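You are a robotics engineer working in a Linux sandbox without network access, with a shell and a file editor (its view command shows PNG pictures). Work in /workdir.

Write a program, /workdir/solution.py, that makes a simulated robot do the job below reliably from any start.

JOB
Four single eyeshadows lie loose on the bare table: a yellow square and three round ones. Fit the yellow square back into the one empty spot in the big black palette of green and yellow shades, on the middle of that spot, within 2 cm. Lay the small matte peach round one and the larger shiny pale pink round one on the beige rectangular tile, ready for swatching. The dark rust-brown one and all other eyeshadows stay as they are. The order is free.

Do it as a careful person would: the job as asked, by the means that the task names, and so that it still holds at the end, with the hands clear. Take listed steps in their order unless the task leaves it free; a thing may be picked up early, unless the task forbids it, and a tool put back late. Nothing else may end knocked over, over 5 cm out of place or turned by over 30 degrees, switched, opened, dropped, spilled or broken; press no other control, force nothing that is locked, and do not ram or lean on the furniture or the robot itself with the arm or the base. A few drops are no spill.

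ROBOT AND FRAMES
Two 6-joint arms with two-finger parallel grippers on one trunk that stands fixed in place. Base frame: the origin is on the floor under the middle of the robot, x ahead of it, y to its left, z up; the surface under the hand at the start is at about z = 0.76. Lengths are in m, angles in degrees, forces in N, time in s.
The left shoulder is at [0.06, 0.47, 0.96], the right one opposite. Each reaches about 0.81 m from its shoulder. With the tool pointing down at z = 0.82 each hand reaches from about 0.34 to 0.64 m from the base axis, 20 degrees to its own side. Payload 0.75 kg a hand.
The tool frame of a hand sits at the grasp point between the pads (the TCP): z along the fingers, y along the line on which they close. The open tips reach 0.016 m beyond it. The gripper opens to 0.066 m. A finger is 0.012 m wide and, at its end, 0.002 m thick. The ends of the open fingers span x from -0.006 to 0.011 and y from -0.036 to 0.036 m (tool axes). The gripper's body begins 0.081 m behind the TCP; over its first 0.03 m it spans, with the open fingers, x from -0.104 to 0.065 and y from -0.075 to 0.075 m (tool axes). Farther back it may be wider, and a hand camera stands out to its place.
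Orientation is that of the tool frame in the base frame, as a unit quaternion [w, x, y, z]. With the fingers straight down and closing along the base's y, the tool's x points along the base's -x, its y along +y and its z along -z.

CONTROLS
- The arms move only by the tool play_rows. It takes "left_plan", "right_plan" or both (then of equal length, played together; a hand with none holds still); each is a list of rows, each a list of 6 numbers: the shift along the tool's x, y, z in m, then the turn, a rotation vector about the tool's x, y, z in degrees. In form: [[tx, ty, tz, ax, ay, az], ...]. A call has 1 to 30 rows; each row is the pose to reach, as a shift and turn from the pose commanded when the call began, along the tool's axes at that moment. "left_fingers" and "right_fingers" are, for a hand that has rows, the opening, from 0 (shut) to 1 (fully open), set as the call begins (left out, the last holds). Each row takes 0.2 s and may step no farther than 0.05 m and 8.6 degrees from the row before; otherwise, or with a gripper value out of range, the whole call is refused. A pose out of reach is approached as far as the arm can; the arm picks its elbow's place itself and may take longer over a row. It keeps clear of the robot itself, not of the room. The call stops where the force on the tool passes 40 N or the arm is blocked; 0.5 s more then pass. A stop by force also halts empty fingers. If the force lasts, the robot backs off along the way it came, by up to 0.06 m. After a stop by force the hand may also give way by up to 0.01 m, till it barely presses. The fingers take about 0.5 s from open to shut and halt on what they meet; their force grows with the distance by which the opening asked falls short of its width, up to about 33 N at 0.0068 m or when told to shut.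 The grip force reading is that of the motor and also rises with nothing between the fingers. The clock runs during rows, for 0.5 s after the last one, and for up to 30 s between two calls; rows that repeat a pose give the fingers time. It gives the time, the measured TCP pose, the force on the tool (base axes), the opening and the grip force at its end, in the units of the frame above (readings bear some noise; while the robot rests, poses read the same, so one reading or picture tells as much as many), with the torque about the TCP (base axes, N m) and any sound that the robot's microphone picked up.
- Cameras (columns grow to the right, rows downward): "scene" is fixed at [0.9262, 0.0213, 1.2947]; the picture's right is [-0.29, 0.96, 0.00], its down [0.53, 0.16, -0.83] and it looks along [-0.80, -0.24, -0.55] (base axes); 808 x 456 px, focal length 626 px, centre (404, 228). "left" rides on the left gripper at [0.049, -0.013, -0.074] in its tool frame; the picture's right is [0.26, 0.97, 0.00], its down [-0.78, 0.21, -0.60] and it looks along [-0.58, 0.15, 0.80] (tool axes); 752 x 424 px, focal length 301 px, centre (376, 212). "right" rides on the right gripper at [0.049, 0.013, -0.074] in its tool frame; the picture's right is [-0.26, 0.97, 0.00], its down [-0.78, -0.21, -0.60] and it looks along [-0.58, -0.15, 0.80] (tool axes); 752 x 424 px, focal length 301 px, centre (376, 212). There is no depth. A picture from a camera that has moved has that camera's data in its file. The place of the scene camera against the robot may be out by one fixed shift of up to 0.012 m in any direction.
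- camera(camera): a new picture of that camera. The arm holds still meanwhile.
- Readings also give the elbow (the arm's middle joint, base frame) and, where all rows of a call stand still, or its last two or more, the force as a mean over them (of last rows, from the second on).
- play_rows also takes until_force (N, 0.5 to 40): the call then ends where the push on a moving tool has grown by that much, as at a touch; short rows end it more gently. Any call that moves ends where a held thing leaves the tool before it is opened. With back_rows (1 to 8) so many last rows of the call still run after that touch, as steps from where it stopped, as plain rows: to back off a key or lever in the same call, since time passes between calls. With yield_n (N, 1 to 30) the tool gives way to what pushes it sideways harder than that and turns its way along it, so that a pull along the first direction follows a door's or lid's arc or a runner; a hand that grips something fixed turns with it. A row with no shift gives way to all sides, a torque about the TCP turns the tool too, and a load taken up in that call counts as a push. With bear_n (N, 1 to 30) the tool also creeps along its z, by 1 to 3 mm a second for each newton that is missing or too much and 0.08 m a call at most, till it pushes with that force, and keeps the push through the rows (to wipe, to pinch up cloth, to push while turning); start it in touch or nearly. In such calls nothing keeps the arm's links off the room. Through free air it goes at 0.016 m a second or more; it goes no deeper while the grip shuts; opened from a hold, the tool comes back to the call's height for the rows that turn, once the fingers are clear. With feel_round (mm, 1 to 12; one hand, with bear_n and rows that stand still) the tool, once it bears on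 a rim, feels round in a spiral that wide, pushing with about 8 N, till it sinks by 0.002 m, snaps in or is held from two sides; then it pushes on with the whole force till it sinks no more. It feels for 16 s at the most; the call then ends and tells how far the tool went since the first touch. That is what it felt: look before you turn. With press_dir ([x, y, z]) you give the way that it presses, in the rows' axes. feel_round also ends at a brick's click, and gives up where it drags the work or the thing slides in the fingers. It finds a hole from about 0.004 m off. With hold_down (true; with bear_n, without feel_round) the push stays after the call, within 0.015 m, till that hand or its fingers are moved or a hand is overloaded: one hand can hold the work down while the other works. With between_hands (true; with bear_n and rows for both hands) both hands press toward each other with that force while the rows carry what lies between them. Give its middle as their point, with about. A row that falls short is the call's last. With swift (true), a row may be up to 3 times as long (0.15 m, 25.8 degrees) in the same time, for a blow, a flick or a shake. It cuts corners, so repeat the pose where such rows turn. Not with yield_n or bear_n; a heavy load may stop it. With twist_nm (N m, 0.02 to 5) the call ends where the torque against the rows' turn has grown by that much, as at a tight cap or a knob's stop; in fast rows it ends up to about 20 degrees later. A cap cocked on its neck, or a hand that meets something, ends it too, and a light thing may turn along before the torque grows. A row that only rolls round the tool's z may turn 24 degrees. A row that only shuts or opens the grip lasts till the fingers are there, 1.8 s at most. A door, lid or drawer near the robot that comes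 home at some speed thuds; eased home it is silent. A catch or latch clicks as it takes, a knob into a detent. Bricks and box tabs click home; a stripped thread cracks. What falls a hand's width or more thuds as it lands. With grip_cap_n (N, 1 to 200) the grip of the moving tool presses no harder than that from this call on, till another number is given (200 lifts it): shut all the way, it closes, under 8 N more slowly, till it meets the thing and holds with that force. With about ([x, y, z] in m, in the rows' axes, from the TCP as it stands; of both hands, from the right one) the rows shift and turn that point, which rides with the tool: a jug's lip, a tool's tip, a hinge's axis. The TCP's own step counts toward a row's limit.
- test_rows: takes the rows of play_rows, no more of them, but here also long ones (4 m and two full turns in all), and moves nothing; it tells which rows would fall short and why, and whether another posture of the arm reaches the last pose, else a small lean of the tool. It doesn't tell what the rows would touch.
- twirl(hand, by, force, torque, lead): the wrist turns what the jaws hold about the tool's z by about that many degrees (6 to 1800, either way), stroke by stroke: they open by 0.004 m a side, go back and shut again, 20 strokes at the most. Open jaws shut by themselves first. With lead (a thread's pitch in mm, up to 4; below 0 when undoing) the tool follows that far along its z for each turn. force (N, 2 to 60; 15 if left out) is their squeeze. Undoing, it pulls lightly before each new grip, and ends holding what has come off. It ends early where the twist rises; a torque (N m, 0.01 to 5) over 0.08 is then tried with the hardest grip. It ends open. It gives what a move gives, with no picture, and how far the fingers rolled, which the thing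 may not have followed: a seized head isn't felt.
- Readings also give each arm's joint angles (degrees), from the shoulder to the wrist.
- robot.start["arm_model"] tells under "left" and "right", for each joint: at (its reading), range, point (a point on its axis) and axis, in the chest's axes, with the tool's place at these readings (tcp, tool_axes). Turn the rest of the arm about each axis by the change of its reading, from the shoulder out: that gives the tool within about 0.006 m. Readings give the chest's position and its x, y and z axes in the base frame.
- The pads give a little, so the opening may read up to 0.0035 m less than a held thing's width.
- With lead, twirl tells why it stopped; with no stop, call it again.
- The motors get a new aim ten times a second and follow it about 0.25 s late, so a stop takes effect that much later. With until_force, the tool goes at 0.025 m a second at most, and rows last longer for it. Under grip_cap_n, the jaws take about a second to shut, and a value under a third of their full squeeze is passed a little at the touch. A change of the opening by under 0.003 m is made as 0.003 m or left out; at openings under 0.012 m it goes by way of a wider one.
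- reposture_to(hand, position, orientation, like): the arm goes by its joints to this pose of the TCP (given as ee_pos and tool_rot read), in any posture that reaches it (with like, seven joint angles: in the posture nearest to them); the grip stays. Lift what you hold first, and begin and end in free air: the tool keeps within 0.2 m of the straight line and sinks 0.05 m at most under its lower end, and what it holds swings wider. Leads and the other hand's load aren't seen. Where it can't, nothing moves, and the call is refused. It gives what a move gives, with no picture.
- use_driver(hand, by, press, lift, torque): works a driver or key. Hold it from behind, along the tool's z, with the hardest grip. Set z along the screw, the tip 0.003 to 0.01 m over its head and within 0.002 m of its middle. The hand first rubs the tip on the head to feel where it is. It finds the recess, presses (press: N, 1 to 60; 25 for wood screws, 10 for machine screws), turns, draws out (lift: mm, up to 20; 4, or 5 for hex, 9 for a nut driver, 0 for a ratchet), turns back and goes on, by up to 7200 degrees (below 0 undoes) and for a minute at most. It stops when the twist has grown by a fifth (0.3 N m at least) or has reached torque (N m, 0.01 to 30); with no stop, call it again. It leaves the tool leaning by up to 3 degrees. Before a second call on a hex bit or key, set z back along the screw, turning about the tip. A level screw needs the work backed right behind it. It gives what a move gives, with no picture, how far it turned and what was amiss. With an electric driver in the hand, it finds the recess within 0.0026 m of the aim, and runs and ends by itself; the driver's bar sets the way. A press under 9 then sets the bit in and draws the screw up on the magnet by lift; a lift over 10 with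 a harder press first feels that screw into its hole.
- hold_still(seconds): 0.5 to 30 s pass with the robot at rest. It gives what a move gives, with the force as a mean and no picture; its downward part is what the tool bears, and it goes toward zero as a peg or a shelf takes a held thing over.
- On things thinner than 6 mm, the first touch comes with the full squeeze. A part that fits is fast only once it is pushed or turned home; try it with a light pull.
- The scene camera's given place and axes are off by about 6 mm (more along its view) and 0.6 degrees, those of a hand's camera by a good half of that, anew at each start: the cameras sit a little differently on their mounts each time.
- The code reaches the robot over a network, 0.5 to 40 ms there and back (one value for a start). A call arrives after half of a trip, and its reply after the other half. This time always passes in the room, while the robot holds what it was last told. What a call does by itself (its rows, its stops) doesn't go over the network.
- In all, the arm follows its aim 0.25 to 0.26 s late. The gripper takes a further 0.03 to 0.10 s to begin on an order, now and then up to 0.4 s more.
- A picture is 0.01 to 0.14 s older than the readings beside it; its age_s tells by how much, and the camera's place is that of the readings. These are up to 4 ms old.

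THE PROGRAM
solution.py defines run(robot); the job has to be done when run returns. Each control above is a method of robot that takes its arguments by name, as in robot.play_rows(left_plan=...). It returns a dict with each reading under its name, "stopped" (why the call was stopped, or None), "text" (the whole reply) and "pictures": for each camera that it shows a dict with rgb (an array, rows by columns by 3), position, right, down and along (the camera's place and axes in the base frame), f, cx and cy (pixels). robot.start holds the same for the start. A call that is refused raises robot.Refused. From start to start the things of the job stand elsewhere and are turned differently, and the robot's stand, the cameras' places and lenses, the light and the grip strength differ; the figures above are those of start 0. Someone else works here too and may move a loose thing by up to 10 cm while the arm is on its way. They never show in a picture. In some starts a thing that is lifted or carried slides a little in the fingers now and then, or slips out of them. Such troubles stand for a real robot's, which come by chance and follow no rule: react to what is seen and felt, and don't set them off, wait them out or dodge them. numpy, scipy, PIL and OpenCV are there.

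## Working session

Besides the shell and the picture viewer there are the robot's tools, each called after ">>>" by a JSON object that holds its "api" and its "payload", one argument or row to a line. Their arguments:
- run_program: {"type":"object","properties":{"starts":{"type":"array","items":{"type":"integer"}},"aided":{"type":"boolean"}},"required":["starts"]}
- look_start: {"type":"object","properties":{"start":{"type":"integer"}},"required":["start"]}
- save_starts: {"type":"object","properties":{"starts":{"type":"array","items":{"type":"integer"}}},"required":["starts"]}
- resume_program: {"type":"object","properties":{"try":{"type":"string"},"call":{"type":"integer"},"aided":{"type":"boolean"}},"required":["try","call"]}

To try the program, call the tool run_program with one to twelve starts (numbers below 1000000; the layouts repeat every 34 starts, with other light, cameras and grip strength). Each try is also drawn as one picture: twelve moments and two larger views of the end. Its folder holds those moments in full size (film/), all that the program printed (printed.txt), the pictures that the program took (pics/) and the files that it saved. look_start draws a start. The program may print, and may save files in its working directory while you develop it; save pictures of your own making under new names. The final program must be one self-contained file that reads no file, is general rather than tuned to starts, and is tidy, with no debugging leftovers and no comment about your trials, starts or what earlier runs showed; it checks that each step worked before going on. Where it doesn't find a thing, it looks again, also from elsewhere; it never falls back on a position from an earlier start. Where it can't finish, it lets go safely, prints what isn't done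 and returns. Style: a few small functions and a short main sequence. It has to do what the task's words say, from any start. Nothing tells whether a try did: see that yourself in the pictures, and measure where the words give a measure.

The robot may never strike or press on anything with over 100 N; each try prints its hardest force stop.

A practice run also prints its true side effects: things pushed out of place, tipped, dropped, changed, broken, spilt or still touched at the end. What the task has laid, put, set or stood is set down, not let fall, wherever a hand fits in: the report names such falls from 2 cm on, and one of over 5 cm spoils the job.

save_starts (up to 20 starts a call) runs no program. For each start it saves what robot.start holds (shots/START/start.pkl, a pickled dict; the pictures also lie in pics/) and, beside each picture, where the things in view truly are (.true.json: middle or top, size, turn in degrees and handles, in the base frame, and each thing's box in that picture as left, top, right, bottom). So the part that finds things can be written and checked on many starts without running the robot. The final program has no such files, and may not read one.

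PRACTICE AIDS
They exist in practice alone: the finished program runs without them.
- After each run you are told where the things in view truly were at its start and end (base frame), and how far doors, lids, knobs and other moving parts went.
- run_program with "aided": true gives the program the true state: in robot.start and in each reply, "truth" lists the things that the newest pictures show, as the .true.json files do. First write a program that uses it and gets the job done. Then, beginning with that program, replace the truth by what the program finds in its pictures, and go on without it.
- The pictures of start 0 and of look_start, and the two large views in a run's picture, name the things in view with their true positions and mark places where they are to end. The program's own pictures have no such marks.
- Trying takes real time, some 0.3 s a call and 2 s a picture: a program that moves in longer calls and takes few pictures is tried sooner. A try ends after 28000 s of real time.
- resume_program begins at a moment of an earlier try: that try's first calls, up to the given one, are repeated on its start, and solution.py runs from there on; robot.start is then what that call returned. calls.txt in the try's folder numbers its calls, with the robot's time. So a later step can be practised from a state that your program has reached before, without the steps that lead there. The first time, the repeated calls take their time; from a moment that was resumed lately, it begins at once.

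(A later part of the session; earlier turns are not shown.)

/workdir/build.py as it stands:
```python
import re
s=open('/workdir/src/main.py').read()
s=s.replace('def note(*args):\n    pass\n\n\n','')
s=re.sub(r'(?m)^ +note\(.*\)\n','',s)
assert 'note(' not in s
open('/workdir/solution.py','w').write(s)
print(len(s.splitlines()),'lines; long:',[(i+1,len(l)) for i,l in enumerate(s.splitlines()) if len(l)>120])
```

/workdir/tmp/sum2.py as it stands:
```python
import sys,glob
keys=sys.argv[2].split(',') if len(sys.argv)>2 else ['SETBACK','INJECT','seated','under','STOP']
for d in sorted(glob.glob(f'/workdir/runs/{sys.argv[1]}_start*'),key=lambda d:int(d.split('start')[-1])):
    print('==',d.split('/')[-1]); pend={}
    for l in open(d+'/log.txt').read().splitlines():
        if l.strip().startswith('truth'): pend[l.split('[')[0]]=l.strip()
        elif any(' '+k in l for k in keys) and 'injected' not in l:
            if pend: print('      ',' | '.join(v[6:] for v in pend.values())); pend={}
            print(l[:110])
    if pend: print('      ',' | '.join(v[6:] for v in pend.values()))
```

>>> {"api": "run_program", "payload": {
  "starts": [107,110,112,113,114,115],
  "aided": true
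}}

```text
start 107: the program ran to its end; ended at 149 s after 99 calls; force stops 0; side effects: none; picture: runs/020_start107/film.png
truly, at the start (base frame, m): square light lemon matte eyeshadow middle [0.311, -0.178, 0.762], turned 51.0 degrees; gap among the yellow eyeshadows top [0.531, -0.2, 0.764], turned -90.0 degrees; round peach matte eyeshadow middle [0.404, 0.188, 0.762], turned -57.0 degrees; swatch tile middle [0.379, 0.063, 0.763], turned 16.0 degrees; round salmon metallic eyeshadow middle [0.44, -0.169, 0.762], turned 48.0 degrees; round apricot satin eyeshadow middle [0.523, 0.134, 0.785], turned -90.0 degrees; round scarlet matte eyeshadow middle [0.521, 0.076, 0.779], turned -90.0 degrees; round apricot matte eyeshadow middle [0.527, 0.105, 0.782], turned -90.0 degrees; round dusty rust matte eyeshadow middle [0.31, -0.11, 0.762], turned -90.0 degrees; square dusty raspberry satin eyeshadow middle [0.524, 0.17, 0.788], turned -90.0 degrees; square brick satin eyeshadow middle [0.521, 0.05, 0.776], turned -91.0 degrees; round mustard satin eyeshadow middle [0.503, -0.199, 0.766], turned -90.0 degrees; round chartreuse shimmer eyeshadow middle [0.503, -0.172, 0.766], turned -90.0 degrees; square fern green matte eyeshadow middle [0.503, -0.25, 0.766], turned -90.0 degrees; round jade satin eyeshadow middle [0.513, -0.223, 0.766], turned -90.0 degrees; square rosewood shimmer eyeshadow middle [0.549, 0.075, 0.779], turned -91.0 degrees
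truly, at the end (base frame, m): square light lemon matte eyeshadow middle [0.53, -0.195, 0.766], turned 1.0 degrees; gap among the yellow eyeshadows top [0.531, -0.2, 0.764], turned -90.0 degrees; round peach matte eyeshadow middle [0.386, 0.042, 0.769], turned -68.0 degrees; swatch tile middle [0.379, 0.063, 0.763], turned 16.0 degrees; round salmon metallic eyeshadow middle [0.372, 0.083, 0.769], turned 71.0 degrees; release button of the pan lifter middle [0.515, -0.55, 0.88], slid to -0.0 (shut 0.0, open 0.01); face cloth middle [0.327, -0.727, 0.763], its own corners [[0.224, -0.62, 0.763], [0.219, -0.824, 0.763], [0.424, -0.83, 0.763], [0.429, -0.627, 0.764]], 100% lying open; magnetic pan lifter middle [0.515, -0.55, 0.822], turned -90.0 degrees; lifter stand middle [0.515, -0.55, 0.782], turned -90.0 degrees; shader brush middle [0.525, -0.702, 0.784], turned 0.0 degrees; brush rest middle [0.525, -0.715, 0.773], turned -90.0 degrees; blending brush middle [0.525, -0.728, 0.784], turned 0.0 degrees; nine-pan palette middle [0.535, -0.455, 0.765], turned 180.0 degrees; nine-pan palette spine middle [0.595, -0.455, 0.761], turned to -0.0 degrees (shut 0.0, open 90.0); shuttle of the pan press middle [0.583, 0.37, 0.782], slid to 0.06 (shut 0.0, open 0.06); button of the alcohol mister middle [0.725, -0.585, 0.883], slid to -0.0 (shut 0.0, open 0.006)
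truly, parts that move: nine-pan palette spine turns from 0 (shut) to 90 (open) degrees: -0 at the start, -0 to -0 on the way, -0 at the end; shuttle of the pan press slides from 0 (shut) to 60 (open) mm: 60 at the start, 60 to 60 on the way, 60 at the end; button of the alcohol mister slides from 0 (shut) to 6 (open) mm: -0 at the start, -0 to -0 on the way, -0 at the end; ram of the pan press slides from 0 (shut) to 29 (open) mm: 0 at the start, 0 to 0 on the way, 0 at the end; release button of the pan lifter slides from 0 (shut) to 10 (open) mm: -0 at the start, -0 to -0 on the way, -0 at the end
Done.

start 110: the program ran to its end; ended at 138 s after 98 calls; force stops 0; side effects: none; picture: runs/020_start110/film.png
truly, at the start (base frame, m): square light lemon matte eyeshadow middle [0.335, -0.287, 0.762], turned -129.0 degrees; gap among the yellow eyeshadows top [0.531, -0.3, 0.764], turned -90.0 degrees; round peach matte eyeshadow middle [0.439, -0.039, 0.762], turned -144.0 degrees; swatch tile middle [0.389, -0.217, 0.763], turned 101.0 degrees; round salmon metallic eyeshadow middle [0.315, -0.157, 0.762], turned -160.0 degrees; round apricot satin eyeshadow middle [0.523, 0.034, 0.785], turned -90.0 degrees; round scarlet matte eyeshadow middle [0.521, -0.023, 0.779], turned -90.0 degrees; round apricot matte eyeshadow middle [0.527, 0.005, 0.782], turned -90.0 degrees; square brick satin eyeshadow middle [0.521, -0.05, 0.776], turned -91.0 degrees; square dusty raspberry satin eyeshadow middle [0.524, 0.07, 0.788], turned -90.0 degrees; round olive shimmer eyeshadow middle [0.504, -0.403, 0.766], turned -90.0 degrees; round olive satin eyeshadow middle [0.507, -0.376, 0.766], turned -90.0 degrees; square fern green matte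 eyeshadow middle [0.503, -0.35, 0.766], turned -90.0 degrees; square rosewood shimmer eyeshadow middle [0.549, -0.025, 0.779], turned -91.0 degrees; square apricot matte eyeshadow middle [0.557, 0.001, 0.782], turned -91.0 degrees; round brick satin eyeshadow middle [0.547, -0.052, 0.776], turned -90.0 degrees
truly, at the end (base frame, m): square light lemon matte eyeshadow middle [0.53, -0.295, 0.766], turned -180.0 degrees; gap among the yellow eyeshadows top [0.531, -0.3, 0.764], turned -90.0 degrees; round peach matte eyeshadow middle [0.368, -0.208, 0.769], turned -152.0 degrees; swatch tile middle [0.389, -0.217, 0.763], turned 100.0 degrees; round salmon metallic eyeshadow middle [0.408, -0.212, 0.769], turned -175.0 degrees; release button of the pan lifter middle [0.515, -0.65, 0.88], slid to -0.0 (shut 0.0, open 0.01); recipe board middle [0.32, 0.53, 0.761], turned -90.0 degrees; magnetic pan lifter middle [0.515, -0.65, 0.822], turned -90.0 degrees; rubber stamp middle [0.415, 0.48, 0.799], turned -90.0 degrees; lifter stand middle [0.515, -0.65, 0.782], turned -90.0 degrees; face cloth middle [0.327, -0.827, 0.763], its own corners [[0.224, -0.72, 0.763], [0.219, -0.924, 0.763], [0.424, -0.93, 0.763], [0.43, -0.727, 0.764]], 100% lying open; kitchen scale tare button middle [0.504, 0.48, 0.779], slid to -0.0 (shut 0.0, open 0.002); nine-pan palette middle [0.535, -0.555, 0.765], turned -180.0 degrees; shader brush middle [0.525, -0.802, 0.784], turned 0.0 degrees; kitchen scale middle [0.59, 0.535, 0.769], turned -90.0 degrees; round olive shimmer eyeshadow middle [0.504, -0.403, 0.766], turned -90.0 degrees
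truly, parts that move: kitchen scale tare button slides from 0 (shut) to 2 (open) mm: -0 at the start, -0 to -0 on the way, -0 at the end; nine-pan palette spine turns from 0 (shut) to 90 (open) degrees: -0 at the start, -0 to -0 on the way, -0 at the end; release button of the pan lifter slides from 0 (shut) to 10 (open) mm: -0 at the start, -0 to -0 on the way, -0 at the end
Done.

start 112: the program ran to its end; ended at 142 s after 97 calls; force stops 0; side effects: none; picture: runs/020_start112/film.png
truly, at the start (base frame, m): square light lemon matte eyeshadow middle [0.267, -0.309, 0.762], turned 120.0 degrees; gap among the yellow eyeshadows top [0.531, -0.3, 0.764], turned -90.0 degrees; round peach matte eyeshadow middle [0.27, -0.071, 0.762], turned -36.0 degrees; swatch tile middle [0.377, -0.128, 0.763], turned -20.0 degrees; round salmon metallic eyeshadow middle [0.464, -0.121, 0.762], turned -169.0 degrees; round apricot satin eyeshadow middle [0.523, 0.034, 0.785], turned -90.0 degrees; round scarlet matte eyeshadow middle [0.521, -0.023, 0.779], turned -90.0 degrees; round apricot matte eyeshadow middle [0.527, 0.005, 0.782], turned -90.0 degrees; square dusty raspberry satin eyeshadow middle [0.524, 0.07, 0.788], turned -90.0 degrees; square brick satin eyeshadow middle [0.521, -0.05, 0.776], turned -91.0 degrees; square rosewood shimmer eyeshadow middle [0.549, -0.025, 0.779], turned -91.0 degrees; square apricot matte eyeshadow middle [0.557, 0.001, 0.782], turned -91.0 degrees; round burgundy metallic eyeshadow middle [0.551, 0.07, 0.788], turned -90.0 degrees; round deep watermelon pink matte eyeshadow middle [0.557, 0.036, 0.785], turned -90.0 degrees; round brick satin eyeshadow middle [0.547, -0.052, 0.776], turned -90.0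 degrees; square deep coral satin eyeshadow middle [0.576, -0.027, 0.779], turned -91.0 degrees
truly, at the end (base frame, m): square light lemon matte eyeshadow middle [0.53, -0.295, 0.766], turned 90.0 degrees; gap among the yellow eyeshadows top [0.531, -0.3, 0.764], turned -90.0 degrees; round peach matte eyeshadow middle [0.372, -0.147, 0.769], turned -51.0 degrees; swatch tile middle [0.378, -0.129, 0.763], turned -20.0 degrees; round salmon metallic eyeshadow middle [0.386, -0.112, 0.769], turned -116.0 degrees; release button of the pan lifter middle [0.515, -0.65, 0.88], slid to -0.0 (shut 0.0, open 0.01); recipe board middle [0.32, 0.53, 0.761], turned -90.0 degrees; rubber stamp middle [0.415, 0.48, 0.799], turned -90.0 degrees; magnetic pan lifter middle [0.515, -0.65, 0.822], turned -90.0 degrees; lifter stand middle [0.515, -0.65, 0.782], turned -90.0 degrees; kitchen scale tare button middle [0.504, 0.48, 0.779], slid to -0.0 (shut 0.0, open 0.002); face cloth middle [0.327, -0.827, 0.763], its own corners [[0.224, -0.72, 0.763], [0.219, -0.924, 0.763], [0.424, -0.93, 0.763], [0.43, -0.727, 0.764]], 100% lying open; nine-pan palette middle [0.535, -0.555, 0.765], turned -180.0 degrees; shader brush middle [0.525, -0.802, 0.784], turned 0.0 degrees; kitchen scale middle [0.59, 0.535, 0.769], turned -90.0 degrees; brush rest middle [0.525, -0.815, 0.773], turned -90.0 degrees
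truly, parts that move: kitchen scale tare button slides from 0 (shut) to 2 (open) mm: -0 at the start, -0 to -0 on the way, -0 at the end; nine-pan palette spine turns from 0 (shut) to 90 (open) degrees: -0 at the start, -0 to -0 on the way, -0 at the end; crocodile grain palette lid turns from 0 (shut) to 180 (open) degrees: 180 at the start, 180 to 180 on the way, 180 at the end; release button of the pan lifter slides from 0 (shut) to 10 (open) mm: -0 at the start, -0 to -0 on the way, -0 at the end
Done.

start 113: the program ran to its end; ended at 141 s after 98 calls; force stops 0; side effects: none; picture: runs/020_start113/film.png
truly, at the start (base frame, m): square light lemon matte eyeshadow middle [0.38, -0.438, 0.762], turned -56.0 degrees; gap among the yellow eyeshadows top [0.531, -0.3, 0.764], turned -90.0 degrees; round peach matte eyeshadow middle [0.334, 0.005, 0.762], turned 6.0 degrees; swatch tile middle [0.327, -0.119, 0.763], turned -95.0 degrees; round salmon metallic eyeshadow middle [0.356, -0.284, 0.762], turned -22.0 degrees; round dusty rust matte eyeshadow middle [0.31, -0.21, 0.762], turned -90.0 degrees; release button of the pan lifter middle [0.515, -0.65, 0.88], slid to -0.0 (shut 0.0, open 0.01); round scarlet matte eyeshadow middle [0.521, -0.023, 0.779], turned -90.0 degrees; round apricot satin eyeshadow middle [0.523, 0.034, 0.785], turned -90.0 degrees; round apricot matte eyeshadow middle [0.527, 0.005, 0.782], turned -90.0 degrees; square brick satin eyeshadow middle [0.521, -0.05, 0.776], turned -91.0 degrees; square dusty raspberry satin eyeshadow middle [0.524, 0.07, 0.788], turned -90.0 degrees; square rosewood shimmer eyeshadow middle [0.549, -0.025, 0.779], turned -91.0 degrees; round brick satin eyeshadow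 middle [0.547, -0.052, 0.776], turned -90.0 degrees; round olive shimmer eyeshadow middle [0.504, -0.403, 0.766], turned -90.0 degrees; square apricot matte eyeshadow middle [0.557, 0.001, 0.782], turned -91.0 degrees
truly, at the end (base frame, m): square light lemon matte eyeshadow middle [0.531, -0.295, 0.766], turned -88.0 degrees; gap among the yellow eyeshadows top [0.531, -0.3, 0.764], turned -90.0 degrees; round peach matte eyeshadow middle [0.348, -0.121, 0.769], turned -2.0 degrees; swatch tile middle [0.327, -0.119, 0.763], turned -95.0 degrees; round salmon metallic eyeshadow middle [0.309, -0.117, 0.769], turned 2.0 degrees; release button of the pan lifter middle [0.515, -0.65, 0.88], slid to -0.0 (shut 0.0, open 0.01); rubber stamp middle [0.415, 0.48, 0.799], turned -90.0 degrees; magnetic pan lifter middle [0.515, -0.65, 0.822], turned -90.0 degrees; lifter stand middle [0.515, -0.65, 0.782], turned -90.0 degrees; face cloth middle [0.327, -0.827, 0.763], its own corners [[0.224, -0.72, 0.763], [0.219, -0.924, 0.763], [0.424, -0.93, 0.763], [0.43, -0.727, 0.764]], 100% lying open; nine-pan palette middle [0.535, -0.555, 0.765], turned -180.0 degrees; shader brush middle [0.525, -0.802, 0.784], turned 0.0 degrees; kitchen scale middle [0.59, 0.535, 0.769], turned -90.0 degrees; brush rest middle [0.525, -0.815, 0.773], turned -90.0 degrees; round olive shimmer eyeshadow middle [0.504, -0.403, 0.766], turned -90.0 degrees; nine-pan palette spine middle [0.595, -0.555, 0.761], turned to -0.0 degrees (shut 0.0, open 90.0)
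truly, parts that move: release button of the pan lifter slides from 0 (shut) to 10 (open) mm: -0 at the start, -0 to -0 on the way, -0 at the end; nine-pan palette spine turns from 0 (shut) to 90 (open) degrees: -0 at the start, -0 to -0 on the way, -0 at the end
Done.

start 114: the program ran to its end; ended at 221 s after 152 calls; force stops 0; side effects: none; picture: runs/020_start114/film.png
truly, at the start (base frame, m): square light lemon matte eyeshadow middle [0.341, -0.268, 0.762], turned 27.0 degrees; gap among the yellow eyeshadows top [0.531, -0.3, 0.764], turned -90.0 degrees; round peach matte eyeshadow middle [0.393, 0.078, 0.762], turned -100.0 degrees; swatch tile middle [0.367, -0.135, 0.763], turned -134.0 degrees; round salmon metallic eyeshadow middle [0.373, -0.354, 0.762], turned 146.0 degrees; round apricot satin eyeshadow middle [0.523, 0.034, 0.785], turned -90.0 degrees; round apricot matte eyeshadow middle [0.527, 0.005, 0.782], turned -90.0 degrees; round scarlet matte eyeshadow middle [0.521, -0.024, 0.779], turned -90.0 degrees; square dusty raspberry satin eyeshadow middle [0.524, 0.07, 0.788], turned -90.0 degrees; square brick satin eyeshadow middle [0.521, -0.05, 0.776], turned -91.0 degrees; square rosewood shimmer eyeshadow middle [0.549, -0.025, 0.779], turned -91.0 degrees; round burgundy metallic eyeshadow middle [0.551, 0.07, 0.788], turned -90.0 degrees; round deep watermelon pink matte eyeshadow middle [0.557, 0.035, 0.785], turned -90.0 degrees; square apricot matte eyeshadow middle [0.557, 0.001, 0.782], turned -91.0 degrees; release button of the pan lifter middle [0.515, -0.65, 0.88], slid to -0.0 (shut 0.0, open 0.01); round brick satin eyeshadow middle [0.547, -0.052, 0.776], turned -90.0 degrees
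truly, at the end (base frame, m): square light lemon matte eyeshadow middle [0.531, -0.294, 0.766], turned -1.0 degrees; gap among the yellow eyeshadows top [0.531, -0.3, 0.764], turned -90.0 degrees; round peach matte eyeshadow middle [0.382, -0.149, 0.769], turned -135.0 degrees; swatch tile middle [0.367, -0.135, 0.763], turned -134.0 degrees; round salmon metallic eyeshadow middle [0.352, -0.121, 0.769], turned 175.0 degrees; release button of the pan lifter middle [0.515, -0.65, 0.88], slid to -0.0 (shut 0.0, open 0.01); magnetic pan lifter middle [0.515, -0.65, 0.822], turned -90.0 degrees; lifter stand middle [0.515, -0.65, 0.782], turned -90.0 degrees; face cloth middle [0.327, -0.827, 0.763], its own corners [[0.224, -0.72, 0.763], [0.219, -0.924, 0.763], [0.424, -0.93, 0.763], [0.429, -0.727, 0.764]], 100% lying open; nine-pan palette middle [0.535, -0.555, 0.765], turned 180.0 degrees; shader brush middle [0.525, -0.802, 0.784], turned 0.0 degrees; brush rest middle [0.525, -0.815, 0.773], turned -90.0 degrees; round olive shimmer eyeshadow middle [0.504, -0.403, 0.766], turned -90.0 degrees; nine-pan palette spine middle [0.595, -0.555, 0.761], turned to -0.0 degrees (shut 0.0, open 90.0); blending brush middle [0.525, -0.828, 0.784], turned 0.0 degrees; round khaki glitter eyeshadow middle [0.531, -0.404, 0.766], turned -90.0 degrees
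truly, parts that move: release button of the pan lifter slides from 0 (shut) to 10 (open) mm: -0 at the start, -0 to -0 on the way, -0 at the end; nine-pan palette spine turns from 0 (shut) to 90 (open) degrees: -0 at the start, -0 to -0 on the way, -0 at the end
Setback: the pan is not where it was
Setback: stopped in row 3 (right hand): the held thing left the tool; the commanded pose is now the measured one
Done.

start 115: the program ran to its end; ended at 151 s after 105 calls; force stops 0; side effects: none; picture: runs/020_start115/film.png
truly, at the start (base frame, m): square light lemon matte eyeshadow middle [0.359, -0.311, 0.762], turned 79.0 degrees; gap among the yellow eyeshadows top [0.531, -0.3, 0.764], turned -90.0 degrees; round peach matte eyeshadow middle [0.375, -0.009, 0.762], turned 176.0 degrees; swatch tile middle [0.412, -0.204, 0.763], turned -13.0 degrees; round salmon metallic eyeshadow middle [0.41, -0.385, 0.762], turned 65.0 degrees; round dusty rust matte eyeshadow middle [0.31, -0.21, 0.762], turned -90.0 degrees; round scarlet matte eyeshadow middle [0.521, -0.023, 0.779], turned -90.0 degrees; square brick satin eyeshadow middle [0.521, -0.05, 0.776], turned -91.0 degrees; round apricot matte eyeshadow middle [0.527, 0.005, 0.782], turned -90.0 degrees; round apricot satin eyeshadow middle [0.523, 0.034, 0.785], turned -90.0 degrees; square dusty raspberry satin eyeshadow middle [0.524, 0.07, 0.788], turned -90.0 degrees; square rosewood shimmer eyeshadow middle [0.549, -0.025, 0.779], turned -91.0 degrees; round brick satin eyeshadow middle [0.547, -0.052, 0.776], turned -90.0 degrees; square apricot matte eyeshadow middle [0.557, 0.001, 0.782], turned -91.0 degrees; square fern green matte eyeshadow middle [0.503, -0.35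, 0.766], turned -90.0 degrees; round deep watermelon pink matte eyeshadow middle [0.557, 0.036, 0.785], turned -90.0 degrees
truly, at the end (base frame, m): square light lemon matte eyeshadow middle [0.53, -0.294, 0.766], turned 89.0 degrees; gap among the yellow eyeshadows top [0.531, -0.3, 0.764], turned -90.0 degrees; round peach matte eyeshadow middle [0.396, -0.218, 0.769], turned 157.0 degrees; swatch tile middle [0.412, -0.204, 0.763], turned -13.0 degrees; round salmon metallic eyeshadow middle [0.414, -0.186, 0.769], turned 91.0 degrees; release button of the pan lifter middle [0.515, -0.65, 0.88], slid to -0.0 (shut 0.0, open 0.01); magnetic pan lifter middle [0.515, -0.65, 0.822], turned -90.0 degrees; rubber stamp middle [0.415, 0.48, 0.799], turned -90.0 degrees; lifter stand middle [0.515, -0.65, 0.782], turned -90.0 degrees; face cloth middle [0.327, -0.827, 0.763], its own corners [[0.224, -0.72, 0.763], [0.219, -0.924, 0.763], [0.424, -0.93, 0.763], [0.43, -0.727, 0.764]], 100% lying open; nine-pan palette middle [0.535, -0.555, 0.765], turned -180.0 degrees; shader brush middle [0.525, -0.802, 0.784], turned 0.0 degrees; kitchen scale middle [0.59, 0.535, 0.769], turned -90.0 degrees; round olive shimmer eyeshadow middle [0.504, -0.403, 0.766], turned -90.0 degrees; brush rest middle [0.525, -0.815, 0.773], turned -90.0 degrees; nine-pan palette spine middle [0.595, -0.555, 0.761], turned to -0.0 degrees (shut 0.0, open 90.0)
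truly, parts that move: release button of the pan lifter slides from 0 (shut) to 10 (open) mm: -0 at the start, -0 to -0 on the way, -0 at the end; nine-pan palette spine turns from 0 (shut) to 90 (open) degrees: -0 at the start, -0 to -0 on the way, -0 at the end
Setback: the pan is not where it was
Done.
```

```bash
cd /workdir && python tmp/sum2.py 020 SETBACK,under,seated | grep -v "^   " ; python - <<'EOF'
import glob,re,numpy as np
# peak forces seen in touch-downs
for d in sorted(glob.glob('/workdir/runs/020_start*')):
    F=[np.linalg.norm(eval(l.split(' F ')[1])) for l in open(d+'/log.txt') if ' move ' in l and ' F [' in l]
    print(d[-8:],np.round(sorted(F)[-4:]))
EOF
grep -B14 "the held thing" runs/020_start114/log.txt | grep -v "trace\|look" | cut -c1-170 | head -30
```

```text
== 020_start107
 17   26.9 under -0.3619 0.8395 0.7597 0.7600 0.7635
 30   41.5 seated [0.0263 0.2919] 89.5825 -1.0513 0.0117
 45   63.6 under -1.5404 0.7935 0.7602 0.7608 0.7635
 73   99.7 under 0.2074 1.1497 0.7592 0.7600 0.7635
 94  134.1 seated [0.0853 0.2481] 89.5342 -1.2022 0.0169
== 020_start110
 17   26.0 under 1.0649 -0.7426 0.7597 0.7600 0.7635
 30   41.5 seated [-0.2817 -0.0515] -0.2799 -0.9219 0.0117
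 44   60.1 under 1.2476 1.5078 0.7590 0.7600 0.7635
 72   93.5 under -0.6546 0.7411 0.7594 0.7600 0.7635
 93  124.5 seated [-0.1636 -0.0866] -0.3756 -1.1825 0.0106
== 020_start112
 17   25.6 under 0.0925 -0.0684 0.7605 0.7600 0.7635
 31   41.4 seated [-0.1122  0.1663] 89.8036 -1.0882 0.0134
 45   62.5 under 0.1847 0.8042 0.7601 0.7600 0.7635
 71   95.7 under 0.4092 0.4954 0.7601 0.7600 0.7635
 92  127.3 seated [-0.0464  0.1577] 89.6898 -1.2065 0.0175
== 020_start113
 17   25.4 under 0.0444 -0.1591 0.7601 0.7600 0.7635
 31   41.6 seated [0.0133 0.1557] 1.5772 -1.1978 0.0187
 45   61.0 under 0.2607 2.5282 0.7599 0.7600 0.7635
 72   95.1 under -0.1315 1.0858 0.7604 0.7600 0.7635
 93  127.0 seated [0.0895 0.1265] 1.6483 -1.3821 0.0128
== 020_start114
 11   19.4 SETBACK the pan is not where it was
 28   41.6 under -0.0925 0.2363 0.7599 0.7600 0.7635
 39   55.2 seated [0.4794 0.9459] 0.2716 -1.0779 0.0132
 54   75.6 under -1.1059 0.2574 0.7590 0.7600 0.7635
 56   80.5 SETBACK stopped in row 3 (right hand): the held thing left the tool; the commanded pose is now the 
 72  100.0 under -0.7405 -0.2544 0.7588 0.7600 0.7635
100  140.3 under -1.0415 0.7222 0.7605 0.7600 0.7635
125  174.1 under -0.2598 0.0329 0.7593 0.7600 0.7635
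147  207.6 seated [0.3761 0.9464] 0.3487 -0.7991 0.0151
== 020_start115
 11   19.8 SETBACK the pan is not where it was
 28   41.8 under -0.9031 -0.0396 0.7603 0.7600 0.7635
 38   54.4 seated [-0.5441  0.6897] -0.7354 -1.1637 0.0098
 53   74.3 under -1.4768 -0.0050 0.7590 0.7600 0.7635
 79  106.2 under -0.6555 2.7270 0.7595 0.7600 0.7635
100  137.7 seated [-0.5913  0.7227] -0.7221 -1.0521 0.0116
start107 [23. 25. 26. 30.]
start110 [23. 27. 31. 32.]
start112 [21. 22. 24. 28.]
start113 [22. 24. 25. 27.]
start114 [21. 22. 23. 23.]
start115 [22. 23. 24. 30.]
 47   69.5 fit [ 0.3744 -0.3527  0.7635] [[ 0.3756 -0.3531  0.    ]] [ 0.0051 -0.0065  0.0012]
 48   70.9 move right [ 0.3756 -0.3531  0.7725] [20.7298  0.    ] err [-0.9669 -0.0048 -0.7005] w 0.0420 F [3.2, -0.3, 5.6]
 49   70.9 fit [ 0.3756 -0.3531  0.7635] [[ 0.3758 -0.3534  0.    ]] [0.0017 0.0019 0.0001]
 50   73.0 move right [ 0.3758 -0.3534  0.759 ] [20.7298  0.    ] err [ 1.097  -0.0507 -0.1848] w 0.0420 F [-10.3, -2.7, 5.0]
 51   73.9 move right [ 0.3758 -0.3534  0.757 ] [20.7298  0.    ] err [ 1.7221 -0.1136  1.6152] w 0.0420 F [-0.1, -0.8, 13.6]
 52   74.9 move right [ 0.3758 -0.3534  0.755 ] [20.7298  0.    ] err [ 1.7594 -0.1393  3.6155] w 0.0420 F [5.4, 0.2, 17.6]
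 54   75.6 fit [ 0.3758 -0.3534  0.7635] [[ 0.3759 -0.3534  0.    ]] [0.0034 0.0034 0.0002]
 54   75.6 under -1.1059 0.2574 0.7590 0.7600 0.7635
           truth mon metallic [0.373, -0.353, 0.762] 146.0
 55   78.6 fingers right 0 0.0249 F [1.0, 1.2, 0.1]
 56   80.5 STOP stopped in row 3 (right hand): the held thing left the tool; the commanded pose is now the measured one clock: 80.5 | left_ee_pos: [0.3186, 0.6182, 0.9882
           truth mon metallic [0.372, -0.354, 0.762] 146.0
 56   80.5 SETBACK stopped in row 3 (right hand): the held thing left the tool; the commanded pose is now the measured one
```

```bash
cd /workdir && python build.py && md5sum solution.py && cp src/main.py src/main_v4.py
```

```text
1055 lines; long: []
7d53812164a7e6bde852f90d8faf9ef8  solution.py
```

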